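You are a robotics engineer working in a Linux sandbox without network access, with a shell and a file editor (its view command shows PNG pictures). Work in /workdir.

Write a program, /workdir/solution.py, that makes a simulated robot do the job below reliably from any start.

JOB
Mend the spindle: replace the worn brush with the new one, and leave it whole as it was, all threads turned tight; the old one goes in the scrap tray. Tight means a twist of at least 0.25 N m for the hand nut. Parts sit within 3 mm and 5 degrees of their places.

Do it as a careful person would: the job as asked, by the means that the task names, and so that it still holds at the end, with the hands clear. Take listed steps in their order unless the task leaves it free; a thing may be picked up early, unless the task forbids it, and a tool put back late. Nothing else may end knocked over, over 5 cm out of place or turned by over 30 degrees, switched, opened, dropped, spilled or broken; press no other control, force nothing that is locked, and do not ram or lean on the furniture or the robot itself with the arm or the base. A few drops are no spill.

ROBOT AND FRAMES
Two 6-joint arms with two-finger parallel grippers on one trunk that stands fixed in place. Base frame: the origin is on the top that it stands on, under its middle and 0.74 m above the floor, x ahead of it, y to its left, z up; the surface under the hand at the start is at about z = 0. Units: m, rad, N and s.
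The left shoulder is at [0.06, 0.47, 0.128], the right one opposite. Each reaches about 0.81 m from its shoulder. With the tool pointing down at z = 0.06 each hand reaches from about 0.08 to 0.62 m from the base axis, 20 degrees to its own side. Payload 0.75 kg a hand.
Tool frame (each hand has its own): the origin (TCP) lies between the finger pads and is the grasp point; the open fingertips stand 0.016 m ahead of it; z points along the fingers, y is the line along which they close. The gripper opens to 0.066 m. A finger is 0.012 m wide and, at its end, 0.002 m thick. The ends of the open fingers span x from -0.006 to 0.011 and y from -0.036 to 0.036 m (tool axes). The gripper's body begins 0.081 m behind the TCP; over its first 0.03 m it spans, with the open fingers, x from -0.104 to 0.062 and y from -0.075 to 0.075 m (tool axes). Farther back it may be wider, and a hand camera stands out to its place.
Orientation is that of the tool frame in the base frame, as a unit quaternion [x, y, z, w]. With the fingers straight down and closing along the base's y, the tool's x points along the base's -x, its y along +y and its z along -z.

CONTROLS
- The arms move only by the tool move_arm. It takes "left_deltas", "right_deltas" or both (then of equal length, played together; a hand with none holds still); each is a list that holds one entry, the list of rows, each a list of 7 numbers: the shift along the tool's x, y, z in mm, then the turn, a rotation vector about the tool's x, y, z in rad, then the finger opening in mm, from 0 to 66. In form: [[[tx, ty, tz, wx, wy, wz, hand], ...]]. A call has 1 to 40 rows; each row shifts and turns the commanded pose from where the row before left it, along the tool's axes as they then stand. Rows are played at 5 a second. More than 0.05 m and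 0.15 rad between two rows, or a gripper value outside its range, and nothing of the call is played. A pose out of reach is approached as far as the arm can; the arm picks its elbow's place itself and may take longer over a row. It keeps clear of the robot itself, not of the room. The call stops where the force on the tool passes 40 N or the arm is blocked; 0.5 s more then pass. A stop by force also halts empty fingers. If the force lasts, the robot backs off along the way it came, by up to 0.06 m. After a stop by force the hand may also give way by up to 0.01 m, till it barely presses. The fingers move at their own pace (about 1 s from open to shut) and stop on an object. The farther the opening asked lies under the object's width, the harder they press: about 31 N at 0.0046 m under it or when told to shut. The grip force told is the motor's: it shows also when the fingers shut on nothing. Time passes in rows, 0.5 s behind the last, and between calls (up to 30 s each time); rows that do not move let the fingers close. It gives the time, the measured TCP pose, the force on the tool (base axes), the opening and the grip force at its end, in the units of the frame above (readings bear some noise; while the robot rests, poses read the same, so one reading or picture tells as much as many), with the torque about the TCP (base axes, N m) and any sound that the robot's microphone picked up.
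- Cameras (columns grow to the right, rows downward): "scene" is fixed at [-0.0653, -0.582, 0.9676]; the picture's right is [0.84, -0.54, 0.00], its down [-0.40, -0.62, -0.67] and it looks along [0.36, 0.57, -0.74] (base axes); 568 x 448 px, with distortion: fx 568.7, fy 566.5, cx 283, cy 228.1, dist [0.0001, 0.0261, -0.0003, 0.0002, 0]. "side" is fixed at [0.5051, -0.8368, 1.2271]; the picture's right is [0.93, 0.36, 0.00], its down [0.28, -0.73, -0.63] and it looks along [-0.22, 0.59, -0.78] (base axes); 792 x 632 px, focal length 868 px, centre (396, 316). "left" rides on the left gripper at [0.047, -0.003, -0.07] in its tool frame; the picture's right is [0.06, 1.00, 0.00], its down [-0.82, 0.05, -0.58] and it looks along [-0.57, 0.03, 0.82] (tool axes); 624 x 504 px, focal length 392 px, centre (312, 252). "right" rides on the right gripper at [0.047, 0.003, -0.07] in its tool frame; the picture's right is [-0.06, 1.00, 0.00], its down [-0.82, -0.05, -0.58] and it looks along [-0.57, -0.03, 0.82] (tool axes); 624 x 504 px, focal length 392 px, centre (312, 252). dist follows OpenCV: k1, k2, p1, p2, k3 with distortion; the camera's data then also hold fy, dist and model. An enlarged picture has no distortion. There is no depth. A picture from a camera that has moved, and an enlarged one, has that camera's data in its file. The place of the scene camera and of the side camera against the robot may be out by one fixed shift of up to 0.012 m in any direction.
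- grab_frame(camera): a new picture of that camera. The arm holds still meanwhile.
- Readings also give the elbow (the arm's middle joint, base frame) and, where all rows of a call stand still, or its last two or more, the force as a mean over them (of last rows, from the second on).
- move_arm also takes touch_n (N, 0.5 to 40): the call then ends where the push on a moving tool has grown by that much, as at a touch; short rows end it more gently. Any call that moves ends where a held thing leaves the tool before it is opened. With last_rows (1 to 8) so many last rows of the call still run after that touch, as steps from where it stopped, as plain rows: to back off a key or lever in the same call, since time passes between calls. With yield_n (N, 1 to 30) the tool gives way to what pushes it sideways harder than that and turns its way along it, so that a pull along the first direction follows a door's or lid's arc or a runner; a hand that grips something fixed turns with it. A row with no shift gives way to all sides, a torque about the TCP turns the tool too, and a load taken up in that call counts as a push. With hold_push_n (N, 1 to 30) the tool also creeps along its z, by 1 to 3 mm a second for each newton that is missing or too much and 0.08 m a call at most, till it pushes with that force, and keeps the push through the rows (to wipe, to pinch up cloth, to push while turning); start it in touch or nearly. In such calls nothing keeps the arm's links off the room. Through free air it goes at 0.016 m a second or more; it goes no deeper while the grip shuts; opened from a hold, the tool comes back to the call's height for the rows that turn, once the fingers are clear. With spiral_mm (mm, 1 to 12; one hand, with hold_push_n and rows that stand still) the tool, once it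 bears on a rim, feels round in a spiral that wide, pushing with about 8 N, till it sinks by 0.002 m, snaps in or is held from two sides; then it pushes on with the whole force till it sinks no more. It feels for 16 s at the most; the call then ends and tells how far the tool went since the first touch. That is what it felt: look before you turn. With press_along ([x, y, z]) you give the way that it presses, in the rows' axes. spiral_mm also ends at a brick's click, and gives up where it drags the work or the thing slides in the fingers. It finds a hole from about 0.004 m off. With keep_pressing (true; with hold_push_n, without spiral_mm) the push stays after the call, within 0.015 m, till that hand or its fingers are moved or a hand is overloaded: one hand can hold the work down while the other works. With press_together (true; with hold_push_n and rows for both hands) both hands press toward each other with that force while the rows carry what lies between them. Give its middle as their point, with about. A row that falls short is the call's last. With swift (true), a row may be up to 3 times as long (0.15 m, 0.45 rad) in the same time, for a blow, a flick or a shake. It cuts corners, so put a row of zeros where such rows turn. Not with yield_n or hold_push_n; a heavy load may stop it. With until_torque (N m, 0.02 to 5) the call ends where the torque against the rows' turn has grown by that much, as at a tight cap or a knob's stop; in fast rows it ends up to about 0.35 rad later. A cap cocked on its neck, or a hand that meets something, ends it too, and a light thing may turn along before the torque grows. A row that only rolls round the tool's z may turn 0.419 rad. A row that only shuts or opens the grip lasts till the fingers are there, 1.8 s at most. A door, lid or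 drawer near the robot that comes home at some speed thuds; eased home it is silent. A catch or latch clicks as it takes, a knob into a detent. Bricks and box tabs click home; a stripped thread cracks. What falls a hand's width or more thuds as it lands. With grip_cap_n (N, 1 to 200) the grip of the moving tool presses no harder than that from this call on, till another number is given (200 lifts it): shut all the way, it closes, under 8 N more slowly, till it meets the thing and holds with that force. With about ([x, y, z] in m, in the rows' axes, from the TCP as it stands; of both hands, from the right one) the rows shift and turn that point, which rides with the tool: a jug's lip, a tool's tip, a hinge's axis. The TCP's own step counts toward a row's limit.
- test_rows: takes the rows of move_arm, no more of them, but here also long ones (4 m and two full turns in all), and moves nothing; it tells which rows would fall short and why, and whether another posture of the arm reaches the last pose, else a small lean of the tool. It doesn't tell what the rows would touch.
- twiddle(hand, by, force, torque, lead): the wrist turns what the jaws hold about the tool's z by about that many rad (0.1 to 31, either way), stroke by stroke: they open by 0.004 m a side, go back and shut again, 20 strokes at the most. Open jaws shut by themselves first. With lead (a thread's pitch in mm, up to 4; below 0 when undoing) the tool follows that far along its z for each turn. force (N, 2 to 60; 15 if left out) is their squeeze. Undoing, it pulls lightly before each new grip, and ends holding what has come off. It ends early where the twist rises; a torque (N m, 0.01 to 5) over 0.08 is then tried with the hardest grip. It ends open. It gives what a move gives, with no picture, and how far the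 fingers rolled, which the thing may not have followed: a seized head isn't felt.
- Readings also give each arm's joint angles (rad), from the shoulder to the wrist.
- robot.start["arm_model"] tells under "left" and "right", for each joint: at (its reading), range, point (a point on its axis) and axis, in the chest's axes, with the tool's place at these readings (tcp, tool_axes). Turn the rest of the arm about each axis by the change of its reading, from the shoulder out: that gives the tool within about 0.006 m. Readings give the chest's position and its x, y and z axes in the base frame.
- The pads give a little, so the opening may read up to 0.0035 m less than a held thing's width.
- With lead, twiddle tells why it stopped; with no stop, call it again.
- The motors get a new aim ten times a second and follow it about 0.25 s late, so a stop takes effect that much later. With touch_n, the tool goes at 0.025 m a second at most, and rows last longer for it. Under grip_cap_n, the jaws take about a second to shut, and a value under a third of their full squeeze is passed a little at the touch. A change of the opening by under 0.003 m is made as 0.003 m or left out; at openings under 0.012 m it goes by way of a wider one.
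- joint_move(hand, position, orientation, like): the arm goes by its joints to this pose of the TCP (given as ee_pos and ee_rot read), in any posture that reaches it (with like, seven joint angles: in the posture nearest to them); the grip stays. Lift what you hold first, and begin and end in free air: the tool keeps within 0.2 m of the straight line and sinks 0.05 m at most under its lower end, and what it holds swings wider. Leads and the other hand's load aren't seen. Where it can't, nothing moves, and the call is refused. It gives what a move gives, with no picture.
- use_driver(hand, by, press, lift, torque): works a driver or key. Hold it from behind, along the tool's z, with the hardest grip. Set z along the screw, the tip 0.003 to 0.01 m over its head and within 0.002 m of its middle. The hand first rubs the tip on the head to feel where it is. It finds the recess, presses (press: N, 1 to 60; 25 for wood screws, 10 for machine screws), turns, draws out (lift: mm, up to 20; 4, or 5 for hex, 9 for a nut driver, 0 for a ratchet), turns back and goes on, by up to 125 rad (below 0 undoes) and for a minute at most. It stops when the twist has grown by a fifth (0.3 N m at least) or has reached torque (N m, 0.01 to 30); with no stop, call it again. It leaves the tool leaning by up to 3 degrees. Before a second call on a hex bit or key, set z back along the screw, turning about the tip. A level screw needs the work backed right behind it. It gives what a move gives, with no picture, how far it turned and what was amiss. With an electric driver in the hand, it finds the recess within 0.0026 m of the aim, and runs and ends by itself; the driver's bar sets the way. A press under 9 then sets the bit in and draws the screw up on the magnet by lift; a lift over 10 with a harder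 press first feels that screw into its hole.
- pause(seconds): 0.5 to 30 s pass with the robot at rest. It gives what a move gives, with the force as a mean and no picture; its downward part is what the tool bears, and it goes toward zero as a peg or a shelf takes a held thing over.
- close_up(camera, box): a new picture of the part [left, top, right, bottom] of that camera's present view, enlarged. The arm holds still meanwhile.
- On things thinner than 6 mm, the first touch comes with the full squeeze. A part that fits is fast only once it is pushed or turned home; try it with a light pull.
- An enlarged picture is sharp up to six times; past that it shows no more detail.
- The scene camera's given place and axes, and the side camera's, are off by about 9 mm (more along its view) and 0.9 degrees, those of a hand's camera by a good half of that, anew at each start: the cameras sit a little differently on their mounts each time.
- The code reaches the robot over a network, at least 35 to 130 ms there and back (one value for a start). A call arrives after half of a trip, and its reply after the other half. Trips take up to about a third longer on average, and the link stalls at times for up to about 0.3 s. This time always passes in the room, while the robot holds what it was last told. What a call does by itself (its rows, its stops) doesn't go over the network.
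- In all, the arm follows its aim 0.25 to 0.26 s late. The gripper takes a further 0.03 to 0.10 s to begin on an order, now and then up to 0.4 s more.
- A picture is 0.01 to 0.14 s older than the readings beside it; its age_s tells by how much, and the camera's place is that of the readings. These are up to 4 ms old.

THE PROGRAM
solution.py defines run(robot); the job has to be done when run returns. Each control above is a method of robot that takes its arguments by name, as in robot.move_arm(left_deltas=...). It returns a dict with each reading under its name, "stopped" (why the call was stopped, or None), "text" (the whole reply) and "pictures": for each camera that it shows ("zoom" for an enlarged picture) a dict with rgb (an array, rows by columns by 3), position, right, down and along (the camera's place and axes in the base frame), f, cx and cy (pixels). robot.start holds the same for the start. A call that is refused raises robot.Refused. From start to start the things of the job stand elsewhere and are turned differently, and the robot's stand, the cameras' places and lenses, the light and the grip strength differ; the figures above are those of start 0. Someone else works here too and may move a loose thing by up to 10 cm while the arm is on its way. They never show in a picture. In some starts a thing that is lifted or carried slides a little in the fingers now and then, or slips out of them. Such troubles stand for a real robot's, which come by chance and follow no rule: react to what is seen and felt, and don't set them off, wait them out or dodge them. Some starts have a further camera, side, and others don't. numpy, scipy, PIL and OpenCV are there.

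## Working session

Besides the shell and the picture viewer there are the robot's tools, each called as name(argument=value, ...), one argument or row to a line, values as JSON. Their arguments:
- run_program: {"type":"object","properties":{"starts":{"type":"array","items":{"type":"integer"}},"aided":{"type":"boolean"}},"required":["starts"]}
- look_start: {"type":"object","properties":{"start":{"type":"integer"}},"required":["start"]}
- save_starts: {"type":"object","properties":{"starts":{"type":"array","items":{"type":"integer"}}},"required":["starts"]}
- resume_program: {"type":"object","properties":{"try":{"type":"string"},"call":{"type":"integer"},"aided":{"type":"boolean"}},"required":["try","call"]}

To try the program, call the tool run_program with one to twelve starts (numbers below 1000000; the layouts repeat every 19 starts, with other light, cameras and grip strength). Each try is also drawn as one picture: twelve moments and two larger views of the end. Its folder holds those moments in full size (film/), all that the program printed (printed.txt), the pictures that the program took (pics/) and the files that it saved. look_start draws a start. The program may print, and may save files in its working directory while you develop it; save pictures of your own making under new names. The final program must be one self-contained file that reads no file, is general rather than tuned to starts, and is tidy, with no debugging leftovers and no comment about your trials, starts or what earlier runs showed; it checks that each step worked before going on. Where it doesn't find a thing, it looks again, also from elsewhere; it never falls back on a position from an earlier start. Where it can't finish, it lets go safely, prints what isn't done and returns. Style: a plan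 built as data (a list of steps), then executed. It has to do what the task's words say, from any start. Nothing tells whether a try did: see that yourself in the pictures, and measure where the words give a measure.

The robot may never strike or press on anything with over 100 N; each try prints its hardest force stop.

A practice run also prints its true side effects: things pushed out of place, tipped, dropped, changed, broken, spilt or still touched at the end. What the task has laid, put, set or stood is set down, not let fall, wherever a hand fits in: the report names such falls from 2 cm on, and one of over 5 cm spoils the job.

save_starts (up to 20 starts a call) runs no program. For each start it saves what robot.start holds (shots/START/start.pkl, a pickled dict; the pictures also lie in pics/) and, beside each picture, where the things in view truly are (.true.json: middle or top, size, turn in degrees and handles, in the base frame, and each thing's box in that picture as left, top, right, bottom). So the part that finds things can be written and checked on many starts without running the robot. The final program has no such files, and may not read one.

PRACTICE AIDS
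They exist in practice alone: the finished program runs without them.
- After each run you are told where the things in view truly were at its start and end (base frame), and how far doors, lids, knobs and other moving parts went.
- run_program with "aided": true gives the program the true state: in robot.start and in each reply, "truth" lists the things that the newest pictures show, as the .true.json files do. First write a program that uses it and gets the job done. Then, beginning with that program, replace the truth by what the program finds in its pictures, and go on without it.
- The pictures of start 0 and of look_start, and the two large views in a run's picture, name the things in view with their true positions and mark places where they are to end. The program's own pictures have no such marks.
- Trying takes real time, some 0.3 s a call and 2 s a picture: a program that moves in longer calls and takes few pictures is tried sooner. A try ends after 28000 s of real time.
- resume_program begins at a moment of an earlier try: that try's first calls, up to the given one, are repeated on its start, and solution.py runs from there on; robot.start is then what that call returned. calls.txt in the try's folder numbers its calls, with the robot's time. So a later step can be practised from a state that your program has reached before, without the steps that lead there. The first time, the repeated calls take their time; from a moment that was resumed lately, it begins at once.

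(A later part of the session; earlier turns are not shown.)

```bash
cd /workdir && sed -n 300,592p src/e_job.py
```

```text
        """A wide view from the drawn-in hand. It adds to the map of where the table is bare, and
        where something white, like the leaflet, stands."""
        self.travel(arm, arm.drawn_in(bearing, tilt))
        view = arm.look()
        if arm.spindle_sightings:
            tone, shown = bench_tones(view)
            self.bare |= shown & is_bare(tone)
            self.white |= shown & is_white(tone)
        return view

    def wide_views(self, arm, place=(0.3, 0.0, 0.0)):
        """Views of the table, toward place first, each from somewhere else."""
        middle, inward = arm.bearing(np.array(place)), -np.sign(arm.shoulder[1])
        for offset, tilt in [(0, 0), (-0.5, -0.2), (0.5, -0.2), (0, -0.3), (-1, 0), (1, 0), (0, 0.3), (-1.6, -0.2)]:
            if abs(middle + inward * offset) < 2:
                try:
                    yield self.overlook(arm, middle + inward * offset, tilt)
                except OutOfReach:
                    continue

    def survey(self):
        """Find the spindle and let both arms learn their errors on it; find the other things."""
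        solids = stack_shape(self.stack)
        for views in zip(*(self.wide_views(arm) for arm in self.arms)):
            for arm, view in zip(self.arms, views):
                found = candidates(view, solids)
                if not arm.spindle_sightings and found and found[0][0] > 0.6:
                    arm.spindle = found[0][1]
            known = [arm.spindle for arm in self.arms if arm.spindle is not None]
            if known:
                break
        else:
            raise Trouble("the spindle was not found")
        self.near, self.far = sorted(self.arms, key=lambda arm: arm.distance(known[0]))
        for arm in self.arms:
            arm.spindle = known[0] if arm.spindle is None else arm.spindle
        self.study(self.far, [(0.3, 0.3, 0.25), (0.2, SLANT, 0.13), (0.12, SLANT, 0.11), (0.215, SLANT, 0.07)])
        if NEW not in self.loose and not self.search(NEW, self.far, (0.3, 0.0, 0.0)):
            raise Trouble("the new brush was not found")
        self.look_for_tray()
        self.stand_back(self.far)
        slant = tilt_for("spacer")
        self.study(self.near, [(0.29, 0, 0.06), (0.2, slant, 0.1), (0.14, slant, 0.11)])
        for bearing in np.sign(self.near.shoulder[1]) * np.array([-0.4, 0.1, 0.6, 1.1]):
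            self.overlook(self.near, bearing, -0.2)

    def study(self, arm, stations):
        for station in stations:
            self.face_spindle(arm, *station)
            self.see_spindle(arm)
        if len(arm.spindle_sightings) < 2:
            raise Trouble(f"the {arm.side} hand can't make out the spindle")

    def see_spindle(self, arm, names=None):
        """Look at the spindle from where the hand is. Gives the view, and the fit or None."""
        names = self.stack if names is None else names
        reach = (0.05, 0.02, 0.01, 0.005)[min(3, len(arm.spindle_sightings))]
        middle = SEAT[names[-1]] if names else 40 * MM
        guess = upright(arm.spindle, self.nut_yaw)
        view = arm.look(guess(UP * middle), 0.07 + reach)
        fit = locate(view, stack_shape(names), guess, reach)
        if not fit.good() or fit.pose.axis[2] < 0.98 or np.linalg.norm(fit.pose.p - guess.p) > reach + 0.015:
            return view, None
        arm.spindle_sightings.append(Sighting(arm, fit, middle))
        arm.learn()
        return view, fit

    def is_seated(self, name):
        """Whether this part sits in its place on the spindle, on top of those before it."""
        arm, tilt = self.arm_for(name), tilt_for(name)
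        below = [n for n in self.stack if n != name]
        self.stand_back(self.other(arm))
        self.face_spindle(arm, SEAT[name] + 0.075 if tilt else CARRY, tilt)
        view, fit = self.see_spindle(arm, below + [name])
        base = fit.pose if fit else Pose(arm.shaft())
        seat, others = base.raised(SEAT[name]), [(stack_shape(below), base)]
        part = fit_nut(view, seat, others) if name == NUT else track([view], SHAPES[name], seat, 3, 1, others, 1.5)
        return part.good(0.55) and np.linalg.norm(part.pose.p - arm.shaft() - UP * SEAT[name]) < 4 * MM

    def see_tray(self, place):
        """Measure where the tray stands, from above place."""
        self.look_down(self.far, place)
        middle, share = find_tray([self.far.look()])
        self.tray = middle if share > 0.35 else None

    def look_for_tray(self):
        for view in self.wide_views(self.far):
            place, share = find_tray([view])
            if share > 0.25:
                self.see_tray(place)
                if self.tray is not None:
                    return
        raise Trouble("the scrap tray was not found")

    def is_scrapped(self, place):
        """Whether the worn brush lies in the tray, near place."""
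        self.see_tray(place)
        fit = locate(self.far.look(place, 0.12), SHAPES[WORN], Pose(place), 0.04, floor=YELLOW)
        return (self.tray is not None and fit.good()
                and np.linalg.norm(fit.pose.p - self.tray - UP * TRAY_FLOOR) < 0.04)

    def see_loose(self, arm, name, place, reach, expected=None):
        """Look for a part within reach of place, however it lies. Gives its pose or None."""
        view = arm.look(place + UP * height_of(name) / 2, radius_of(name) + 0.01 + reach)
        fit = expected and locate(view, SHAPES[name], expected, reach, floor=TABLE)
        if not (fit and fit.good(0.7) and stands_on_table(fit.pose)):
            guesses = [rest.shifted(place) for rest in rests(name)] + ([expected] if expected else [])
            fit = identify(view, SHAPES[name], guesses, reach, self.things(arm))
            if fit is None:
                return None
        if name == NUT and way_up(fit.pose):
            fit = fit_nut(view, fit.pose)
        handy = expected.axis if expected else UP - 0.5 * heading(arm.bearing(place))
        if name == "spacer" and fit.pose.axis @ handy < 0:
            fit.pose = flipped(name, fit.pose)      # its two faces are alike
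        pose = fit.pose
        if not fit.good(0.55) or footing(name, pose).p[2] < place[2] - 0.025:
            return None
        if stands_on_table(pose):
            arm.table_sightings.append(Sighting(arm, fit, height_of(name)))
            arm.learn()
            pose = upright(arm.table_sightings[-1].place(arm.errors), yaw_of(pose))
        return pose

    def search(self, name, arm, toward):
        """Check the places where the part seems to lie, in one view after another."""
        self.stand_back(self.other(arm))
        checked = []
        for view in self.wide_views(arm, toward):
            mask_things(view, self.things(arm))
            for score, place in candidates(view, SHAPES[name], rests(name)):
                if (score < 0.5 or self.relief([])[cell_of(place)] > 0.1 or arm.distance(place) > 0.8
                        or any(np.linalg.norm(place - spot) < 0.03 for spot in checked)):
                    continue
                checked.append(place)
                self.look_down(arm, place)
                pose = self.see_loose(arm, name, place, 0.04)
                if pose:
                    self.loose[name] = pose
                    return True
        return False

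    def search_spindle(self, name):
        """Whether a part that was lost there has slid home, hangs on the shaft or lies on the others."""
        arm = self.arm_for(name)
        if self.is_seated(name):
            self.stack.append(name)
            return True
        self.look_down(arm, arm.spindle + UP * SEAT[name])
        pose = (self.see_loose(arm, name, arm.spindle + UP * max(STEP, SEAT[name]), 0.02)
                or self.see_loose(arm, name, arm.spindle + UP * SEAT[name], 0.05))
        if pose is None:
            return False
        rise = pose.p[2] - SEAT[name]
        on_shaft = way_up(pose) == 1 and np.linalg.norm(flat(pose.p - arm.shaft())) < 6 * MM
        if on_shaft and rise < (THREAD if name == NUT else 0) + 4 * MM:
            self.stack.append(name)
            self.nut_rise = np.clip(rise, 0, THREAD)
        else:
            self.loose[name] = pose
        return True

    def find_again(self, name):
        own = self.arm_for(name)
        if np.linalg.norm(flat(self.last_place - own.spindle)) < 0.1 and self.search_spindle(name):
            return
        if not any(self.search(name, arm, self.last_place) for arm in (own, self.other(own))):
            raise Trouble(f"the {name} was not found")

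    def free_spot(self, arm, name, roomy):
        """A place on the bare table, out of the way, where this arm can lay the part down and
        its own arm can take it again. A slanted hand needs a roomy one."""
        own = self.arm_for(name)
        offsets = BENCH - flat(own.shoulder)
        distance, bearing = np.linalg.norm(offsets, axis=-1), np.arctan2(offsets[..., 1], offsets[..., 0])
        room = np.min([clearance(~self.bare) - radius_of(name) - 0.05, self.leaflet_room() - 0.14,
                       np.linalg.norm(BENCH - arm.spindle, axis=-1) - 0.21, BENCH[..., 0] - 0.13,
                       distance - (0.32 if roomy else 0.24), 0.5 - distance,
                       0.55 + 0.15 * np.sin(self.tilt) - np.linalg.norm(BENCH - flat(arm.shoulder), axis=-1)], 0)
        for other, pose in self.loose.items():
            apart = max(radius_of(name) + radius_of(other) + 0.035, 0.15 if roomy else 0.1)
            room = np.minimum(room, np.linalg.norm(BENCH - flat(pose.p), axis=-1) - apart)
        cost = np.abs(bearing - own.bearing(own.spindle)) + 4 * distance - 100 * np.minimum(room, 0)
        best = np.unravel_index(cost.argmin(), cost.shape)
        if room[best] < -0.05:
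            raise Trouble(f"there is no room on the table for the {name}")
        return BENCH[best]

    # ---- holding things

    def check_hold(self, arm):
        if arm is self.hand:
            self.last_place = self.underside
            if arm.opening < self.width - 6 * MM:
                self.hand = None
                raise Trouble(f"the {self.part} slipped out of the fingers")

    def grasp(self, arm, name, pose, tilt):
        """Close the fingers on the part that lies at pose."""
        self.yaw = aligned(name, pose, self.yaw)
        goal = grip_pose(name, pose, self.yaw, tilt)
        arm.fingers = OPEN
        self.go(arm, goal.shifted(0.025 * UP - 0.04 * np.sin(tilt) * heading(self.yaw)), goal.shifted(0.025 * UP))
        self.go(arm, goal.shifted(0.01 * UP))
        self.go(arm, goal.shifted(0.002 * UP))
        arm.settle(goal, 1.5 * MM, 2)
        self.close_on(arm, name, pose, tilt)

    def close_on(self, arm, name, pose, tilt):
        arm.grip(0)
        if abs(arm.opening - HOLDS[name][1]) > 4 * MM:
            arm.grip(OPEN)
            raise Trouble(f"the fingers did not close on the {name}")
        self.hand, self.part, self.tilt, self.width = arm, name, tilt, arm.opening
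        self.held = arm.tool.inv @ pose
        self.held.p[1] -= self.held(middle_of(name))[1]

    def see_held(self):
        """Measure how the part sits in the fingers."""
        arm, name = self.hand, self.part
        guess = arm.tool @ self.held
        view = arm.look(guess(UP * height_of(name)), radius_of(name) + 0.01)
        fit = locate(view, SHAPES[name], guess, 4 * MM)
        if fit.good(0.55) and np.linalg.norm(fit.pose.p - guess.p) < 0.02:
            self.held = arm.tool.inv @ fit.pose

    def carrying(self, place, yaw=None):
        """The tool's pose that has the held part level, with its underside at place."""
        R = aim(self.yaw if yaw is None else yaw, self.tilt)
        R = swing(footing(self.part, Pose(R=R) @ self.held).axis, UP) @ R
        return Pose(place - footing(self.part, Pose(R=R) @ self.held).p, R)

    @property
    def underside(self):
        return footing(self.part, self.hand.tool @ self.held).p

    def carry(self, place, above, yaw=None):
        """Carry the held part to this height above place."""
        self.yaw = self.approach(self.hand, place, self.tilt) if yaw is None else yaw
        self.travel(self.hand, self.carrying(place + above * UP))

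    def let_go(self):
        arm, self.hand = self.hand, None
        arm.grip(OPEN)
        self.go(arm, arm.tool.shifted(0.025 * UP))

    def lower_onto(self, place, slack):
        """Set the held part down at place, by feel. Tells whether it came to rest there."""
        self.go(self.hand, self.carrying(place + 0.015 * UP))
        self.bear_down(4, place[2])
        return abs(self.underside[2] - place[2]) < slack

    def bear_down(self, force, height):
        """Let the held part sink, down to about this height, till something bears it."""
        arm = self.hand
        for _ in range(12):
            before = self.underside[2]
            arm.press(force, arm.still(int(np.clip((before - height) / (2.5 * MM), 5, 20))))
            self.check_hold(arm)
            if before - self.underside[2] < 1.5 * MM or self.underside[2] < height - 0.015:
                return

    # ---- taking parts

    def take_from_spindle(self, name):
        arm = self.arm_for(name)
        if name == NUT:
            self.unscrew(arm)
        elif self.is_seated(name):
            self.grasp(arm, name, upright(arm.shaft() + UP * SEAT[name]), tilt_for(name))
        else:
            raise Trouble(f"the {name} can't be made out on the spindle")
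        self.stack.remove(name)
        self.draw_off()
        self.see_held()

    def draw_off(self):
        """Lift the held part along the shaft till it is clear of the tip."""
        for _ in range(6):
            self.go(self.hand, self.carrying(flat(self.hand.shaft()) + UP * (TIP + 0.016)), stride=0.012)
            if self.underside[2] > TIP + 0.008:
                return
        raise Trouble(f"the {self.part} does not come off the shaft")

    def choose_grip(self, name, pose):
        """The cost and the way of taking a part that lies at pose: the arm, its heading and its tilt. Where
        that is not the grip that the work needs, also the tilt at which to lay it down again, else None."""
        own, place, options = self.arm_for(name), footing(name, pose).p, []
        for arm in self.arms:
            for yaw in {round(aligned(name, pose, yaw), 4) for _, yaw in headings(arm, place)}:
                for tilt in {tilt_for(name), 0.0, SLANT, LEAN_BACK}:
                    cost, after = 4 if arm is own else 8, tilt
                    if way_up(pose) == 1 and tilt == tilt_for(name) and arm is own:
```

```bash
cd /workdir && cat src/c_vision.py; cat dev/mk.sh dev/ed.py dev/lg.sh
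```

```text
# ---------------------------------------------------------------- seeing

def tones(rgb):
    """Log brightness and two log colour ratios: a colour cast only shifts them."""
    r, g, b = np.moveaxis(np.log(np.asarray(rgb, np.float32) + 12), -1, 0)
    return np.stack([(r + g + b) / 3, 2.5 * (r - g), 1.5 * (g - b)], -1)


class View:
    """A picture with its camera. free marks the pixels that the own fingers leave open."""

    def __init__(self, picture, pose=None):
        self.f, self.centre = picture["f"], np.array([picture["cx"], picture["cy"]])
        self.rgb = np.ascontiguousarray(picture["rgb"][..., :3])
        if picture.get("dist") is not None:
            def lens(fy):
                return np.array([[self.f, 0, self.centre[0]], [0, fy, self.centre[1]], [0, 0, 1]])
            self.rgb = cv2.undistort(self.rgb, lens(picture.get("fy", self.f)),
                                     np.array(picture["dist"], float), None, lens(self.f))
        axes = np.c_[picture["right"], picture["down"], picture["along"]]
        self.pose = pose or Pose(picture["position"], turn(rotvec(axes)))
        self.size = np.array(self.rgb.shape[1::-1])
        self.free = np.ones(self.rgb.shape[:2], np.uint8)
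        self.soft = np.sqrt(cv2.GaussianBlur(self.rgb.astype(np.float32), (0, 0), 0.9) + 4)

    def project(self, points):
        local = self.pose.inv(points)
        return self.centre + self.f * local[..., :2] / np.maximum(local[..., 2:], 1e-3)

    def rays(self, pixels):
        xy = (np.asarray(pixels, float) - self.centre) / self.f
        return unit(np.concatenate([xy, np.ones_like(xy[..., :1])], -1)) @ self.pose.R.T

    def on_plane(self, pixels, height):
        rays = self.rays(pixels)
        return self.pose.p + rays * (height - self.pose.p[2]) / np.minimum(rays[..., 2:], -1e-3)

    def shows(self, pixels, margin=3):
        inside = np.all((pixels > margin) & (pixels < self.size - margin), -1)
        x, y = np.moveaxis(np.clip(pixels, 0, self.size - 1).astype(int), -1, 0)
        return inside & (self.free[y, x] > 0)

    def sample(self, pixels):
        x, y = np.moveaxis((pixels - 0.5).astype(np.float32), -1, 0)
        return cv2.remap(self.soft, x.copy(), y.copy(), cv2.INTER_LINEAR, borderMode=cv2.BORDER_REPLICATE)

    def normals(self, points, tangents):
        along = unit(self.project(points + 1e-4 * tangents) - self.project(points))
        return np.c_[along[:, 1], -along[:, 0]]

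    def find_edges(self, pixels, normals, reach, sign):
        """The offset along each normal of the best edge (brighter ahead where sign > 0).
        A long search is blurred, so that it passes over fine lines."""
        pitch = max(0.5, reach / 12)
        count = int(np.ceil(reach / pitch)) + 3
        steps = np.arange(-count, count + 1) * pitch
        line = self.sample(pixels[:, None] + steps[:, None] * normals[:, None])
        if reach > 4:
            line = cv2.GaussianBlur(line, (9, 1), reach / pitch / 8, borderType=cv2.BORDER_REPLICATE)
        change, steps = line[:, 2:] - line[:, :-2], steps[1:-1]
        power = np.linalg.norm(change, axis=2)
        peak = (power[:, 1:-1] >= power[:, :-2]) & (power[:, 1:-1] > power[:, 2:])
        peak &= change[:, 1:-1].sum(2) * sign[:, None] >= 0
        score = peak * np.minimum(power[:, 1:-1], 2.5) * np.exp(-(steps[1:-1] / reach) ** 2)
        best, rows = score.argmax(1) + 1, np.arange(len(score))
        before, at, after = (power[rows, best + k] for k in (-1, 0, 1))
        offset = steps[best] + 0.5 * pitch * (before - after) / np.minimum(before - 2 * at + after, -1e-6)
        return offset, (score.max(1) > 0) & (at > 0.2)


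def paint(view, pixels, things, floor=None):
    """Distance and expected colour at these pixels for things = [(solids, pose), ...]."""
    rays = view.rays(pixels)
    depth, colour = np.full(len(rays), np.inf), np.zeros((len(rays), 3))
    owner = np.full(len(rays), -1)
    if floor is not None:
        colour[:] = floor
    for k, (solids, pose) in enumerate(things):
        d, c = cast(solids, pose.inv(view.pose.p), rays @ pose.R, UP @ pose.R)
        nearer = d < depth
        depth[nearer], colour[nearer], owner[nearer] = d[nearer], c[nearer], k
    return depth, colour, owner


def model_edges(view, solids, pose, others=()):
    """The edges of a part that this view should show: points, pixels, normals, contrast sign."""
    local, tangents = outline(solids, pose.inv(view.pose.p))
    pixels = view.project(pose(local))
    keep = view.shows(pixels)
    local, tangents, pixels = local[keep], tangents[keep], pixels[keep]
    points = pose(local)
    normals = view.normals(points, tangents @ pose.R.T)
    away = np.linalg.norm(points - view.pose.p, axis=1)
    things = [(solids, pose), *others]
    gap = normals * 0.25 * MM * view.f / away[:, None]
    d0, c0, k0 = paint(view, pixels - gap, things)
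    d1, c1, k1 = paint(view, pixels + gap, things)
    seen = (paint(view, pixels, things)[0] > away - 1.5 * MM) & (np.maximum(d0, d1) > away - 1.5 * MM)
    known = (k0 >= 0) & (k1 >= 0)
    contrast = tones(c1) - tones(c0)
    keep = seen & ((k0 == 0) | (k1 == 0)) & (~known | (np.linalg.norm(contrast, axis=1) > 0.15))
    sign = np.where(known & (np.abs(contrast[:, 0]) > 0.55), np.sign(contrast[:, 0]), 0)
    return local[keep], pixels[keep], normals[keep], sign[keep]


def nudged(pose, x, pivot):
    """pose shifted by x[:3] (mm) and turned by x[3:] (degrees) about its own point pivot."""
    R = pose.R @ turn(np.radians(x[3:]))
    return Pose(pose(pivot + x[:3] * MM) - R @ pivot, R)


def solve(residuals, x, spread, scale, rounds=4):
    """Robust least squares from x, with a prior of this spread about zero."""
    prior = np.diag(1.0 / np.asarray(spread, float) ** 2)
    for _ in range(rounds):
        r = residuals(x)
        J = np.stack([(residuals(x + 1e-3 * e) - r) / 1e-3 for e in np.eye(len(x))], 1)
        weight = 0.5 / (1 + (r / scale) ** 2)
        information = J.T @ (J * weight[:, None]) + prior
        x = x - np.linalg.solve(information, J.T @ (weight * r) + prior @ x)
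    return x, np.sqrt(np.diag(np.linalg.inv(information)))


class Fit:
    """A measured pose, the share of the expected edges found there, and its uncertainty."""

    def __init__(self, pose, share, count, spread):
        self.pose, self.share, self.count, self.spread = pose, share, count, spread

    def good(self, share=0.5):
        return self.share >= share and self.count >= 25


def track(views, solids, pose, shift=10.0, lean=3.0, others=(), reach=2.5):
    """Pull a part's model onto the edges in the views. shift (mm) and lean (degrees) are the
    doubt in the given pose; reach (mm) is how far the first edge search goes."""
    pivot = UP * np.mean([s.high for s in solids if s.crisp])
    spin = 30.0 if any(s.sides for s in solids) else 1e-3
    x, doubt = np.zeros(6), np.full(6, np.inf)
    for share in (1, 1, 1, 0.7, 0.5, 0.3, 0.15, 0)[0 if reach > 2 else 2:]:
        now, matches, total = nudged(pose, x, pivot), [], 0
        for view in views:
            local, pixels, normals, sign = model_edges(view, solids, now, others)
            if len(local) < 3:
                continue
            per_mm = MM * view.f / np.linalg.norm(now(pivot) - view.pose.p)
            offset, found = view.find_edges(pixels, normals, max(2.0, share * reach * per_mm, 0.4 * per_mm), sign)
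            target = pixels + offset[:, None] * normals
            matches.append((view, local[found], target[found], normals[found], max(1.0, per_mm / 3)))
            total += len(local)
        if sum(len(m[1]) for m in matches) < 12:
            return Fit(pose, 0.0, 0, doubt)

        def residuals(y):
            at = nudged(pose, y, pivot)
            return np.concatenate([((v.project(at(P)) - q) * n).sum(1) / k for v, P, q, n, k in matches])

        x, doubt = solve(residuals, x, [shift] * 3 + [lean, lean, spin], 0.5 + reach * share)
    close = int((np.abs(residuals(x)) < 1.0).sum())
    return Fit(nudged(pose, x, pivot), close / total, close, doubt)


def match(view, solids, pose, reach, others=(), floor=TABLE, zooms=(0.9, 1.0, 1.1)):
    """Slide a drawing of the part over the picture, up to reach (m) from pose.
    Gives the best place and its correlation."""
    corners = pose(hull(solids))
    middle = corners.mean(0)
    away = np.linalg.norm(middle - view.pose.p)
    pixels = view.project(corners)
    step = max(1.0, np.sqrt(np.prod(np.ptp(pixels, axis=0))) / 70)
    size = np.round(view.size / step).astype(int)
    step = view.size / size
    free = cv2.resize(view.free.astype(np.float32), tuple(size), interpolation=cv2.INTER_AREA)
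    image = tones(cv2.resize(view.rgb, tuple(size), interpolation=cv2.INTER_AREA))
    span = int(min(reach * view.f / away / step[0], size.max())) + 1
    best = (-1.0, pose)
    for zoom in zooms:
        trial = pose.shifted((middle - view.pose.p) * (zoom - 1))
        box = view.project(corners + trial.p - pose.p) / step
        low = np.maximum(box.min(0) - 8, -span).astype(int)
        high = np.minimum(box.max(0) + 8, size + span).astype(int)
        if np.any(high - low < 8):
            continue
        grid = np.stack(np.meshgrid(np.arange(low[0], high[0]), np.arange(low[1], high[1])), -1)
        _, colour, owner = paint(view, (grid.reshape(-1, 2) + 0.5) * step, [(solids, trial), *others], floor)
        owner = owner.reshape(grid.shape[:2])
        drawing = cv2.GaussianBlur(tones(colour.reshape(*owner.shape, 3)), (0, 0), 0.6)
        weight = (owner == 0).astype(np.float32)
        rim = cv2.dilate(weight, cv2.getStructuringElement(cv2.MORPH_ELLIPSE, (13, 13)))
        weight = np.maximum(weight, 0.7 * rim * ((owner > 0) | (floor is not None))).astype(np.float32)
        if weight.sum() < 30:
            continue
        shift = np.float32([[1, 0, span - low[0]], [0, 1, span - low[1]]])
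        window = tuple(high - low + 2 * span)
        valid, scene = cv2.warpAffine(free, shift, window), cv2.warpAffine(image, shift, window)

        def slide(a, b):
            return cv2.matchTemplate(np.float32(a), np.float32(b), cv2.TM_CCORR).astype(float)

        area = np.maximum(slide(valid, weight), 1e-3)
        cross = seen = drawn = 0
        for k in range(3):
            a, b = scene[..., k] - image[..., k].mean(), drawing[..., k] - drawing[..., k].mean()
            sum_a, sum_b = slide(valid * a, weight), slide(valid, weight * b)
            cross += slide(valid * a, weight * b) - sum_a * sum_b / area
            seen += slide(valid * a * a, weight) - sum_a ** 2 / area
            drawn += slide(valid, weight * b * b) - sum_b ** 2 / area
        seen, drawn = np.maximum(seen, 1e-3 * area), np.maximum(drawn, 1e-3 * area)
        score = cross / np.maximum(np.sqrt(seen * drawn), 0.4 * (seen + drawn))
        score *= np.minimum(1, area / (0.5 * weight.sum())) * (area > 0.2 * weight.sum())
        y, x = np.unravel_index(score.argmax(), score.shape)
        if score[y, x] > best[0]:
            centre = view.project(middle)
            R = swing(view.rays(centre), view.rays(centre + (np.array([x, y]) - span) * step))
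            moved = middle + trial.p - pose.p - view.pose.p
            best = (float(score[y, x]), trial.shifted(R @ moved - moved))
    return best[1], best[0]


def refine(view, solids, pose, others=()):
    """The best fit from near pose. Close rims are easily taken for each other, so it starts
    from several depths and heights."""
    ray = unit(pose(UP * max(s.high for s in solids) / 2) - view.pose.p)
    fits = []
    for depth, height in [(0, 0), (4, 0), (-4, 0), (2, -2), (8, -2), (-2, -3), (2, 2), (8, 1)]:
        fit = track([view], solids, pose.shifted(ray * depth * MM).raised(height * MM), 5, 2, others,
                    1.5 if fits else 2.5)
        fits.append(track([view], solids, fit.pose, 30, 15, others, 1.5))
        if len(fits) >= 3 and any(fit.good(0.85) for fit in fits):
            break
    return max(fits, key=lambda fit: fit.share)


def locate(view, solids, guess, reach, others=(), floor=None):
    """The pose of a part that stands upright within reach (m) of guess."""
    near = refine(view, solids, guess, others) if reach <= 5 * MM else None
    if near and near.good(0.75):
        return near
    pose, _ = match(view, solids, guess, max(reach, 0.02), others, floor)
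    pose, _ = match(view, solids, pose, 0.01, others, floor, (0.95, 1.0, 1.05))
    for _ in range(2):
        fit = track([view], solids, pose, 20, 5, others, 5)
        pose = fit.pose
        if fit.good(0.65):
            break
    fit = refine(view, solids, pose, others)
    return near if near and near.share > fit.share else fit


def identify(view, solids, guesses, reach, others):
    """In which of these poses a part lies, within reach (m), or whether it leans on something from one
    of them. Gives the fit, or None if the part is not there."""
    def rated(starts):
        fits = [locate(view, solids, pose, 0.01, others, TABLE) for pose in starts]
        return [(fit, match(view, solids, fit.pose, 0, others, zooms=(1.0,))[1]) for fit in fits]

    def doubt(pose):
        """A part is likelier to rest on the table than over or under it."""
        return min(abs(pose(hull(solids))[:, 2].min() - 3 * MM) / 0.04, 0.3)

    def best(items):
        """By the edges found, by the colours, and by how it rests."""
        most = max(fit.count for fit, _ in items) + 1
        return items[np.argmax([fit.share * np.sqrt(fit.count / most) + likeness - doubt(fit.pose)
                                for fit, likeness in items])]

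    rough = sorted((match(view, solids, guess, reach, others) for guess in guesses),
                   key=lambda item: doubt(item[0]) / 3 - item[1])
    items = rated([pose for pose, score in rough[:4] if score > 0.25])
    if not items:
        return None
    fit, _ = best(items)
    if not fit.good(0.8) or doubt(fit.pose) > 0.25:
        middle = UP * max(s.high for s in solids) / 2
        items += rated([nudged(pose, np.r_[0, 0, 0, 22 * heading(k * np.pi / 3)], middle)
                        for pose, score in rough[:2] if score > 0.4 for k in range(6)])
    fit, likeness = best(items)
    return fit if fit.good(0.55) and likeness > 0.4 and fit.share + likeness > 1.25 else None


def candidates(view, solids, rests=(Pose(),)):
    """Places on the table where this view may show a part, lying in one of these poses:
    [(correlation, place), ...]."""
    found, middle = [], UP * max(s.high for s in solids) / 2
    for rest in rests:
        for u in np.stack(np.meshgrid(np.arange(5) + 0.5, np.arange(4) + 0.5), -1).reshape(-1, 2) / [5, 4]:
            guess = flat(view.on_plane(u * view.size, rest(middle)[2]))
            if on_bench(guess, 0.15):
                cell = 0.75 * view.size[0] / 5 / view.f * np.linalg.norm(guess - view.pose.p)
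                for reach in (cell, 0.02):
                    pose, score = match(view, solids, rest.shifted(guess), reach, zooms=(1.0,))
                    guess = flat(view.on_plane(view.project(pose(middle)), rest(middle)[2]))
                    if score < 0.3 or not on_bench(guess):
                        break
                else:
                    found.append((score, guess))
    return sorted(found, key=lambda item: -item[0])


def mask_things(view, things):
    """Blank out the things that are known already."""
    grid = np.stack(np.meshgrid(*(np.arange(2, size, 4) for size in view.size)), -1)
    vacant = paint(view, grid.reshape(-1, 2), things)[2].reshape(grid.shape[:2]) < 0
    view.free *= cv2.resize(vacant.astype(np.uint8), tuple(view.size), interpolation=cv2.INTER_NEAREST)


# The table within the arms' reach, as a grid of cells.
CELL = 5 * MM
BENCH = np.stack(np.meshgrid(np.arange(-0.1, 0.75, CELL), np.arange(-0.95, 0.95, CELL), [0.0]), -1)[:, :, 0]
TRAY_SIDE, TRAY_RIM, TRAY_FLOOR = 0.15, 0.026, 0.004


def on_bench(point, margin=0.0):
    return bool(np.all((point[:2] > BENCH[0, 0, :2] - margin) & (point[:2] < BENCH[-1, -1, :2] + margin)))


def cell_of(points):
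    """The index of the cells under these points."""
    index = np.round((points - BENCH[0, 0]) / CELL).astype(int)
    return np.clip(index[..., 1], 0, BENCH.shape[0] - 1), np.clip(index[..., 0], 0, BENCH.shape[1] - 1)


def bench_tones(view, height=0.0):
    """For each cell: its tones at this height less those of the bare table, and whether it shows."""
    pixels = view.project(BENCH + UP * height)
    shown = view.shows(pixels) & (view.pose.inv(BENCH)[..., 2] > 0.05)
    seen = tones(view.sample(pixels) ** 2 - 4)
    brown = shown & (np.linalg.norm((seen - tones(TABLE))[..., 1:], axis=-1) < 0.35)
    return seen - (np.median(seen[brown], 0) if brown.sum() > 200 else tones(TABLE)), shown


def is_bare(tone):
    return (np.linalg.norm(tone[..., 1:], axis=-1) < 0.15) & (tone[..., 0] > -0.7) & (tone[..., 0] < 0.3)


def is_yellow(tone):
    return (tone[..., 2] > 0.6) & (np.abs(tone[..., 1]) < 0.45)


def is_white(tone):
    return (tone[..., 0] > 0.3) & (tone[..., 1] < -0.15)


def clearance(blocked):
    """For each cell, how far it is to the nearest patch of blocked cells."""
    patches = cv2.morphologyEx(blocked.astype(np.uint8), cv2.MORPH_OPEN, np.ones((2, 2), np.uint8))
    return np.minimum(cv2.distanceTransform(1 - patches, cv2.DIST_L2, 5) * CELL, 1.0)


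def find_tray(views):
    """The middle of the yellow square in these views, and the share of it that shows."""
    evidence = np.zeros(BENCH.shape[:2], np.float32)
    for view in views:
        (foot, foot_shown), (rim, rim_shown) = bench_tones(view, 0.003), bench_tones(view, TRAY_RIM - 0.003)
        evidence += foot_shown & rim_shown & is_yellow(foot) & is_yellow(rim)
        evidence -= foot_shown & is_bare(foot) | rim_shown & is_bare(rim)
    offsets = np.stack(np.mgrid[-22:23, -22:23], -1) * CELL
    scores = []
    for angle in np.radians(np.arange(0, 90, 5)):
        square = np.abs(offsets @ turn(UP * angle)[:2, :2]).max(-1) < TRAY_SIDE / 2
        scores.append(cv2.filter2D(np.clip(evidence, -1, 1), -1, np.float32(square / square.sum()),
                                   borderType=cv2.BORDER_CONSTANT))
    score = np.max(scores, 0)
    return BENCH[score > score.max() - 0.015].mean(0), float(score.max())


# One finger at a closed grip, in tool axes (mm): the tip's corners, and points back along its edges.
TIP_NEAR, TIP_FAR, TIP_OUTER = np.array([[6.9, 0, 16], [-3.1, 0, 16.1], [6.9, 1.55, 16]]) * MM
BACK_FAR, BACK_OUTER = np.array([[-11.8, 0, -36], [19.1, 12.75, -31]]) * MM


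def finger_corners(opening, sign):
    corners = np.array([BACK_FAR, TIP_FAR, TIP_NEAR, TIP_OUTER, BACK_OUTER])
    return (corners + [0, opening / 2, 0]) * [1, sign, 1]


def mask_fingers(view, tool, opening):
    for sign in (-1, 1):
        corners = finger_corners(opening, sign)
        back = corners[[4, 0]] + [[0, sign * 0.03, -0.01], [0, sign * 0.03, -0.01]]
        polygon = view.project(tool(np.vstack([corners, back])))
        cv2.fillPoly(view.free, [np.clip(polygon, -2e4, 2e4).astype(np.int32)], 0)
    view.free = cv2.erode(view.free, np.ones((3, 3), np.uint8), iterations=int(1 + view.f / 200))


def fit_mount(shots, mount):
    """The hand camera's true pose in the tool frame, from the outline of the fingers in
    shots = [(picture, opening), ...]. Gives the pose and the share of edges found."""
    items = []
    for picture, opening in shots:
        points, tangents, outward = [], [], []
        for sign in (-1, 1):
            corners = finger_corners(opening, sign)
            for a, b, count in zip(corners, corners[1:], (30, 16, 2, 30)):
                points.append(np.linspace(a, b, count + 2)[1:-1])
                tangents.append(np.tile(unit(b - a), (count, 1)))
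                outward += [sign] * count
        items.append((View(picture, mount), np.vstack(points), np.vstack(tangents), np.array(outward)))

    view, points, tangents, outward = items[0]
    keep = view.shows(view.project(points), 25)
    normals = (view.normals(points, tangents) * outward[:, None])[keep]
    light = np.log(view.soft.sum(2))
    offsets = np.mgrid[-15:15.1:0.75, -15:15.1:0.75, -16:16.1:2].reshape(3, -1).T
    local = mount.inv(points[keep])[None] - offsets[:, None] * MM
    pixels = view.centre + view.f * local[..., :2] / local[..., 2:]
    out, inside = (np.clip(pixels + k * normals, 0, view.size - 1).astype(int) for k in (3.5, -3.5))
    step = light[out[..., 1], out[..., 0]] - light[inside[..., 1], inside[..., 0]]
    x = np.r_[offsets[np.clip(step, -0.1, 0.3).mean(1).argmax()], 0, 0, 0]
    for reach in (7, 5, 3, 2, 2):
        matches, total = [], 0
        for view, points, tangents, outward in items:
            view.pose = nudged(mount, x, np.zeros(3))
            pixels, normals = view.project(points), view.normals(points, tangents)
            offset, found = view.find_edges(pixels, normals, reach, outward)
            found &= view.shows(pixels)
            total += view.shows(pixels).sum()
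            matches.append((view, points[found], (pixels + offset[:, None] * normals)[found], normals[found]))

        def residuals(y):
            for view, *_ in matches:
                view.pose = nudged(mount, y, np.zeros(3))
            return np.concatenate([((v.project(P) - q) * n).sum(1) * 2 for v, P, q, n in matches])

        x, _ = solve(residuals, x, [5, 5, 5, 0.6, 0.6, 0.6], reach / 2.5)
    return nudged(mount, x, np.zeros(3)), float((np.abs(residuals(x)) < 1.5).sum() / total)

#!/bin/bash
cd /workdir; cat src/[a-y]_*.py dev/dev.py "$@" > solution.py; python3 -c "import ast;ast.parse(open('solution.py').read())"
def edit(p):
    global s,path
    path='/workdir/'+p; s=open(path).read()
def rep(a,b):
    global s
    assert s.count(a)==1,(s.count(a),a)
    s=s.replace(a,b); open(path,'w').write(s)
def between(a,b):
    i=s.index(a); return s[i:s.index(b,i)]
#!/bin/bash
# lg.sh run from to [width]
sed -n "/$2/,/$3/p" /workdir/runs/$1/log.txt | grep -v '^ *$' | sed 's/ q=\[[^]]*\]//; s/  */ /g; s/\[ /[/g; s/ \]/]/g; s/ sp=.*//' | cut -c1-${4:-170}
```

```bash
cd /workdir && ls runs/033_start20 && cat runs/033_start20/printed.txt | head -40; cat dev/e10.py; cat dev/e7.py
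```

```text
calls.txt
film
film.png
log.txt
moves.pkl
pics
printed.txt
rec.pkl
solution.py
states.pkl
DROP spacer at [232. 300. 231.] -> ([186, 270, 7], 0)
Trying to take off the spacer: the spacer slipped out of the fingers. @161
DROP worn brush at [ 388. -213.  143.] -> ([396, -222, 20], 0)
Trying to put the worn brush in the scrap tray: the worn brush slipped out of the fingers. @196
DROP new brush at [198.  97. 203.] -> ([170, 35, 16], 0)
Trying to put on the new brush: the new brush slipped out of the fingers. @232
DROP hand nut at [226. 324. 227.] -> ([265, 380, 11], 0)
Trying to start the hand nut on its thread: the hand nut slipped out of the fingers. @382
The spindle is mended. @448

# chaos: drop held parts at random moments
RNG=[None]; CH=dict(left=None,count=0)
PROB={NUT:0.6,'spacer':0.4,'clamp flange':0.35,'cotton mop':0.2,'felt disc':0.2,WORN:0.3,NEW:0.3}; MAXDROPS=5
def truth_of(job,name):
    for cam in ('scene','side','left','right'):
        try: t=tru(job.robot.grab_frame(camera=cam),name)
        except job.robot.Refused: continue
        if t: return [round(v*1000) for v in t['centre']],t.get('tilt')
_c0=Job.close_on
def c_close(job,arm,name,pose,tilt):
    _c0(job,arm,name,pose,tilt)
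    if RNG[0] is None: RNG[0]=np.random.default_rng(int(abs(job.robot.start['left_ee_pos'][0]*1e4+job.robot.start['right_ee_pos'][2]*1e6))+SEED)
    f=sys._getframe(2).f_code.co_name
    if sys._getframe(1).f_code.co_name=='regrip': return
    again=CH.get('last')==name; CH['last']=None
    CH['left']=int(RNG[0].integers(2,50)) if RNG[0].random()<PROB[name] and CH['count']<MAXDROPS and not again and not (name==NUT and 'tighten' in [x.name for x in traceback.extract_stack()]) else None
Job.close_on=c_close
_p1=Arm.play
def c_play(self,rows,**o):
    J=JOB[0]; stack=[x.name for x in traceback.extract_stack()]
    if J and J.hand is self and CH['left'] is not None and not o and ('travel' in stack or 'draw_off' in stack or 'take_from_table' in stack) and 'go' in stack:
        k=CH['left']; CH['left']-=len(rows)
        if CH['left']<0:
            CH['left']=None; CH['count']+=1; CH['last']=J.part
            w=J.width*1000+7
            _p1(self,[list(r) for r in rows[:max(0,k-2)]]+[list(r[:6])+[w] for r in rows[max(0,k-2):k+1]]+[[0]*6+[w]]*2)
            at=np.round(J.underside*1000); _p1(self,self.still(1)); J.robot.pause(seconds=1.5)
            msg=f'DROP {J.part} at {at} -> {truth_of(J,J.part)}'; log(msg); builtins.print(msg)
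            return 'slipped'
    return _p1(self,rows,**o)
Arm.play=c_play
SEED=1
def state(job):
    d={k:v for k,v in vars(job).items() if k not in('robot','arms','near','far','hand','held','slanted')}
    d['slanted']={A.side:y for A,y in job.slanted.items()}
    d['held']=job.held and vars(job.held); d['loose']={k:vars(p) for k,p in job.loose.items()}
    for k in ('near','far','hand'): d[k]=getattr(job,k) and getattr(job,k).side
    d['arms']=[dict(side=A.side,errors=A.errors,spindle=A.spindle,fingers=A.fingers,drag=A.drag,**{k:[vars(s)|dict(read=vars(s.read),seen=vars(s.seen)) for s in getattr(A,k)] for k in('spindle_sightings','table_sightings')}) for A in job.arms]
    return pickle.dumps(d)
def restore(job,blob):
    d=pickle.loads(blob); by={A.side:A for A in job.arms}
    for a in d.pop('arms'):
        A=by[a['side']]
        for k in('spindle_sightings','table_sightings'):
            L=[]
            for s in a[k]:
                o=Sighting.__new__(Sighting); o.__dict__.update(s,read=Pose(**s['read']),seen=Pose(**s['seen'])); L.append(o)
            a[k]=L
        A.__dict__.update(a)
    for k in ('near','far','hand'): d[k]=d[k] and by[d[k]]
    d['slanted']={by[k]:y for k,y in d['slanted'].items()}
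    d['loose']={k:Pose(**p) for k,p in d['loose'].items()}; d['held']=d['held'] and Pose(**d['held']); job.__dict__.update(d)
class Counted:
    def __init__(s,r): s._r=r; s.start=r.start; s.Refused=r.Refused; s.n=0
    def __getattr__(s,k):
        f=getattr(s._r,k)
        def g(**kw):
            r=f(**kw); s.n+=1; return r
        return g
_attempt=attempt; _run=run; STATES={}
def attempt(job,what,step,*args):
    k=[w for w,*_ in ALL].index(what) if what in [w for w,*_ in ALL] else 'x'
    log(f'== {k} {what} (call {job.robot.n})'); STATES[k]=(job.robot.n,state(job))
    return _attempt(job,what,step,*args)
ALL=list(PLAN)
def print(*a):
    log('!!',*a,f'(call {JOB[0].robot.n})'); builtins.print(str(a[0])[:150],f'@{JOB[0].robot.n}')
_regain=Job.regain
def w_regain(self):
    STATES['r%d'%self.robot.n]=(self.robot.n,state(self)); _regain(self)
Job.regain=w_regain
_init=Job.__init__
def w_init(job,robot):
    if robot.start['clock']>1:
        import glob
        opts=[]
        for src in open('/workdir/tmp/resume.txt').read().split():
          for d in glob.glob(f'/workdir/runs/{src}'):
            if not os.path.exists(d+'/states.pkl') or not os.path.exists(d+'/calls.txt'): continue
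            old=pickle.load(open(d+'/states.pkl','rb')); T={int(l.split()[0]):float(l.split()[1]) for l in open(d+'/calls.txt') if l[0].isdigit()}
            steps=[(v[0],k) for k,v in old.items() if isinstance(k,int)]
            for k,v in old.items():
                if k!='start' and k!='x' and v[0] in T: opts.append((abs(T[v[0]]-robot.start['clock']),d,k,k if isinstance(k,int) else max(s for s in steps if s[0]<=v[0])[1]))
        gap,d,k,first=min(opts,key=lambda o:o[0]); key=[] if isinstance(k,int) else [k]; old=pickle.load(open(d+'/states.pkl','rb')); log('resumed',gap,d,k,first)
        now=robot.start; robot.start=old['start']; _init(job,robot); n,blob=old[key[0] if key else first]; restore(job,blob); robot.n=n
        for A in job.arms: A.read(now)
        PLAN[:]=PLAN[first:]; JOB[0]=job
        if key: job.regain()
    else: _init(job,robot)
    JOB[0]=job; STATES['start']=dict(robot.start)
Job.__init__=w_init
def run(robot):
    try: _run(Counted(robot))
    except Exception as e:
        log('== CRASH',traceback.format_exc()[-900:]); builtins.print('CRASH',repr(e))
    finally:
        for A in JOB[0].arms: log('errors',A.side,A.errors,A.spindle)
        dump(); pickle.dump(MOVES,open('moves.pkl','wb')); pickle.dump(STATES,open('states.pkl','wb'))

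_choose=Job.choose_grip
def w_choose(job,name,pose):
    cost,c=_choose(job,name,pose)
    if sys._getframe(1).f_code.co_name=='take_from_table': log(f'  GRIP {name} up={way_up(pose)} at',np.round(footing(name,pose).p*1000),'axis',pose.axis,'->',c[0].side,'yaw-b %.2f tilt %.0f'%(c[1]-c[0].bearing(pose.p),np.degrees(c[2])),c[3] and round(np.degrees(c[3])),'cost %.1f'%cost)
    return cost,c
Job.choose_grip=w_choose
_identify=identify
def identify(view,solids,guesses,reach,others):
    _depth[0]+=2
    try: fit=_identify(view,solids,guesses,reach,others)
    finally: _depth[0]-=2
    f=fit or Fit(guesses[0],0,0,np.zeros(6))
    note(view,solids,f,guesses[0],others,'identify like=%.2f up=%.2f'%(match(view,solids,f.pose,0,others,zooms=(1.0,))[1],f.pose.axis[2])); return fit
```

```bash
cd /workdir && dev/lg.sh 033_start20 "== 6" "== 7" 190
```

```text
== 6 put the worn brush in the scrap tray (call 181)
 L travel t=386 p=[242.9 549.8 330.9] F=[-0. 0. -3.] Tz=-0.06 o=66.1 miss [0.9 -3.4 0.9] 0.5
 R travel t=393 p=[228.9 53.1 115.5] F=[1. 0. 3.] Tz=0.08 o=66.1 miss [1.4 -0.1 0.3] 0.5
 #28 see_spindle share=0.89 n=250 p=[223.6 148.2 0.8] d=[0.8 -3.6 0.8] lean=[-0.28 -0.11]
 #29 is_seated share=0.89 n=204 p=[223.4 148.1 41.1] d=[-0.1 -0.1 0.] lean=[0.02 -0.12]
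 R grasp@S t=396 p=[1.1 -4.5 100.4] F=[-2. -5. 2.] Tz=-0.13 o=66.1 miss [1.2 1. 1.8] 0.6
 R grasp@S t=397 p=[0.8 -5.7 81.7] F=[-0. -2. 1.] Tz=0.01 o=66.1 miss [0.8 -0.6 -1.9] 0.4
 R grasp@S t=398 p=[-0.6 -4.8 76.8] F=[-0. 1. 2.] Tz=0.11 o=66.1 miss [-0.5 0.2 1.3] 0.5
 R grasp settle@S t=399 p=[-0.7 -5.6 72.4] F=[1. -2. 2.] Tz=0.09 o=66.1 miss [-0.7 -0.7 -1.2] 0.3
 R grasp settle@S t=400 p=[-1.2 -4.8 73.4] F=[-1. -2. 0.] Tz=0.09 o=66.1 miss [-1.2 0. -0.2] 0.3
 R close_on grip@S t=402 p=[0.4 -5.1 73.3] F=[-1. -3. 2.] Tz=0.00 o=37.1 
 R draw_off*@S t=405 p=[-1. -3.1 193.1] F=[1. 2. -3.] Tz=0.01 o=37.1 miss [-0.6 -1.8 -2.9] 0.5
 #30 see_held share=0.95 n=192 p=[222.9 150.5 192.6] d=[0.6 1.3 -0.5] lean=[0.21 -0.31]
 R travel* t=411 p=[388.4 -213.2 143.] F=[1. -0. 2.] Tz=0.13 o=43.9 
 heard: thud
 R travel* t=412 p=[388.4 -213.3 141.4] F=[-0. -0. 1.] Tz=0.03 o=0.0 
DROP worn brush at [388. -213. 143.] -> ([396, -222, 20], 0) miss [-1.5 4.1 77.4] 0.3
!! Trying to put the worn brush in the scrap tray: the worn brush slipped out of the fingers. (call 196)
 R regain grip t=416 p=[385.4 -217.5 175.6] F=[1. 0. 1.] Tz=0.02 o=66.1 
 R rise t=418 p=[383.8 -217.8 240.5] F=[-0. 1. -4.] Tz=-0.08 o=66.1 miss [-1.6 -0.3 -1.5] 0.3
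 R travel t=421 p=[219.8 -346.5 332.5] F=[-2. -1. -3.] Tz=0.06 o=66.1 miss [2.1 0.2 2.5] 0.3
 R travel t=434 p=[317.4 -276.1 298.6] F=[-2. -2. -2.] Tz=0.05 o=66.1 miss [2. -0.7 -1.4] 0.6
 #31 identify like=0.60 up=1.00 share=0.87 n=196 p=[390.2 -219.5 15.5] d=[-4.7 -4.8 15.5] lean=[-0.05 0.02]
 GRIP worn brush up=1 at [390. -220. 16.] axis [-0. 0. 1.] -> right yaw-b 0.30 tilt 52 None cost 0.2
 R travel t=458 p=[331.2 -301.4 113.4] F=[-0. -1. 2.] Tz=0.14 o=66.1 miss [-1.4 -1.6 -2.1] 0.7
 #32 see_loose share=0.94 n=236 p=[389.8 -220.2 8.2] d=[-0.4 -0.7 -7.3] lean=[-0.06 -0.34]
 R grasp t=460 p=[387.7 -222.3 64.8] F=[-3. -2. 2.] Tz=0.14 o=66.1 miss [1.6 3.5 3.6] 0.6
 R grasp t=462 p=[385.9 -228.4 46.7] F=[-0. 1. 2.] Tz=-0.02 o=66.1 miss [-0.2 -2.6 0.5] 0.3
 R grasp t=463 p=[386. -226.6 37.4] F=[1. 1. 2.] Tz=0.01 o=66.1 miss [-0.1 -0.7 -0.8] 0.4
 R close_on grip t=464 p=[385.9 -226.7 36.5] F=[0. 0. 2.] Tz=0.01 o=37.1 
 R take_from_table* t=466 p=[388.9 -221.4 42.7] F=[1. 0. -4.] Tz=0.10 o=37.1 miss [0.2 1.4 -0.2] 0.6
 R travel* t=469 p=[390.4 -219.2 61.8] F=[1. 0. 2.] Tz=-0.10 o=37.1 miss [0.3 -1.4 -2.1] 0.5
 R lower_onto* t=470 p=[389.8 -215.2 21.1] F=[-0. 0. 1.] Tz=-0.08 o=37.1 miss [-0. 2.2 2.1] 0.3
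 R bear_down* t=472 p=[389.7 -214.9 7.2] F=[0. 0. 1.] Tz=-0.04 o=37.1 
 R bear_down* t=474 p=[391.3 -213.2 2.7] F=[-0. -0. 4.] Tz=-0.04 o=37.1 
 R bear_down* t=475 p=[391. -213.3 2.7] F=[1. 0. 6.] Tz=-0.02 o=37.1 
 R let_go grip t=477 p=[386.1 -217.4 34.6] F=[0. -0. 2.] Tz=-0.04 o=66.1 
 R let_go t=478 p=[387.9 -219.6 61.9] F=[1. -0. -3.] Tz=0.04 o=66.1 miss [1.8 -2.2 2.4] 0.7
 R travel t=482 p=[311.3 -277.8 298.1] F=[-2. -2. -3.] Tz=0.04 o=66.1 miss [0.7 0.5 -1.9] 0.5
 #33 is_scrapped share=0.87 n=198 p=[393.2 -212.9 11.7] d=[3.2 4.6 7.7] lean=[0.17 0.37]
== 7 put on the new brush (call 219)
```

```bash
cd /workdir && cat runs/033_start1/printed.txt; cat runs/033_start26/printed.txt; sed -n 190,222p runs/033_start20/calls.txt | cut -c1-200
```

```text
DROP cotton mop at [298. 599. 202.] -> ([265, 550, 28], 15)
Trying to take off the cotton mop: the cotton mop slipped out of the fingers. @122
DROP spacer at [332. 591. 225.] -> ([311, 582, 19], 90)
Trying to take off the spacer: the spacer slipped out of the fingers. @173
Trying to take off the spacer: the spacer is not where it lay. @180
Trying to take off the spacer: the spacer is not where it lay. @187
Trying to take off the spacer: the spacer is not where it lay. @194
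Trying to take off the spacer: the spacer is not where it lay. @201
Trying to take off the spacer: the spacer is not where it lay. @208
Trying to take off the spacer: the spacer is not where it lay. @215
Trying to take off the spacer: the spacer is not where it lay. @222
Not done: take off the spacer; put the worn brush in the scrap tray; put on the new brush; put on the spacer; put on the felt disc; put on the cotton  @223
DROP hand nut at [189. 265. 223.] -> ([191, 247, 11], 0)
Trying to take off the hand nut: the hand nut slipped out of the fingers. @90
DROP clamp flange at [242. 172. 212.] -> ([437, -32, 27], 48)
Trying to take off the clamp flange: the clamp flange slipped out of the fingers. @123
Trying to take off the clamp flange: the clamp flange was not found. @164
Trying to take off the clamp flange: the clamp flange was not found. @202
Trying to take off the clamp flange: the clamp flange was not found. @240
Trying to take off the clamp flange: the clamp flange was not found. @278
Trying to take off the clamp flange: the clamp flange was not found. @316
Trying to take off the clamp flange: the clamp flange was not found. @356
Trying to take off the clamp flange: the clamp flange was not found. @394
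Not done: take off the clamp flange; take off the cotton mop; take off the felt disc; take off the spacer; put the worn brush in the scrap tray; put o @394
190 401.7 s move_arm
191 405.2 s move_arm
192 405.3 s grab_frame
193 411.1 s move_arm
194 412.5 s move_arm
195 414.6 s pause
196 414.8 s grab_frame
197 416.4 s move_arm
198 417.8 s move_arm
199 420.7 s move_arm
200 420.8 s grab_frame
201 433.6 s move_arm
202 433.7 s close_up
203 458.1 s move_arm
204 458.2 s close_up
205 460.5 s move_arm
206 461.5 s move_arm
207 462.6 s move_arm
208 464.3 s move_arm
209 465.6 s move_arm
210 469.0 s move_arm
211 470.2 s move_arm
212 472.1 s move_arm
213 473.7 s move_arm
214 475.4 s move_arm
215 477.0 s move_arm
216 478.0 s move_arm
217 482.1 s move_arm
218 482.3 s grab_frame
219 482.5 s close_up
220 488.7 s move_arm
221 488.8 s close_up
222 491.2 s move_arm
```

```bash
cd /workdir && grep -H "worn brush" runs/*/printed.txt | grep -v "Not done" | cut -c1-170 | head -60
```

```text
runs/002_start3/printed.txt:[{'name': 'new brush', 'centre': [0.285, -0.194, 0.016], 'size': [0.102, 0.102, 0.031], 'yaw': 135.0, 'tilt': 0, 'foot_top_z': [0.0, 0.031]}, 
runs/018_start25/printed.txt:Trying to put the worn brush in the scrap tray: the worn brush slipped out of the fingers. @168
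runs/023_start9/printed.txt:DROP worn brush at [206. -44. 209.] -> ([237, 52, 24], 11)
runs/023_start9/printed.txt:Trying to put the worn brush in the scrap tray: the worn brush slipped out of the fingers. @170
runs/023_start9/printed.txt:Trying to put the worn brush in the scrap tray: the worn brush lies where the hands can't get hold of it. @191
runs/023_start9/printed.txt:Trying to put the worn brush in the scrap tray: the worn brush lies where the hands can't get hold of it. @218
runs/023_start9/printed.txt:Trying to put the worn brush in the scrap tray: the worn brush lies where the hands can't get hold of it. @245
runs/023_start9/printed.txt:Trying to put the worn brush in the scrap tray: the worn brush lies where the hands can't get hold of it. @272
runs/023_start9/printed.txt:Trying to put the worn brush in the scrap tray: the worn brush lies where the hands can't get hold of it. @299
runs/032_start16/printed.txt:DROP worn brush at [238.  45. 210.] -> None
runs/032_start16/printed.txt:Trying to put the worn brush in the scrap tray: the worn brush slipped out of the fingers. @206
runs/032_start18/printed.txt:Trying to put the worn brush in the scrap tray: the worn brush slipped out of the fingers. @204
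runs/032_start24/printed.txt:DROP worn brush at [270. 199. 140.] -> ([280, 200, 56], 0)
runs/032_start24/printed.txt:Trying to put the worn brush in the scrap tray: the worn brush slipped out of the fingers. @168
runs/033_start2/printed.txt:DROP worn brush at [231. 197. 182.] -> ([230, 200, 56], 0)
runs/033_start2/printed.txt:Trying to put the worn brush in the scrap tray: the worn brush slipped out of the fingers. @183
runs/033_start20/printed.txt:DROP worn brush at [ 388. -213.  143.] -> ([396, -222, 20], 0)
runs/033_start20/printed.txt:Trying to put the worn brush in the scrap tray: the worn brush slipped out of the fingers. @196
```

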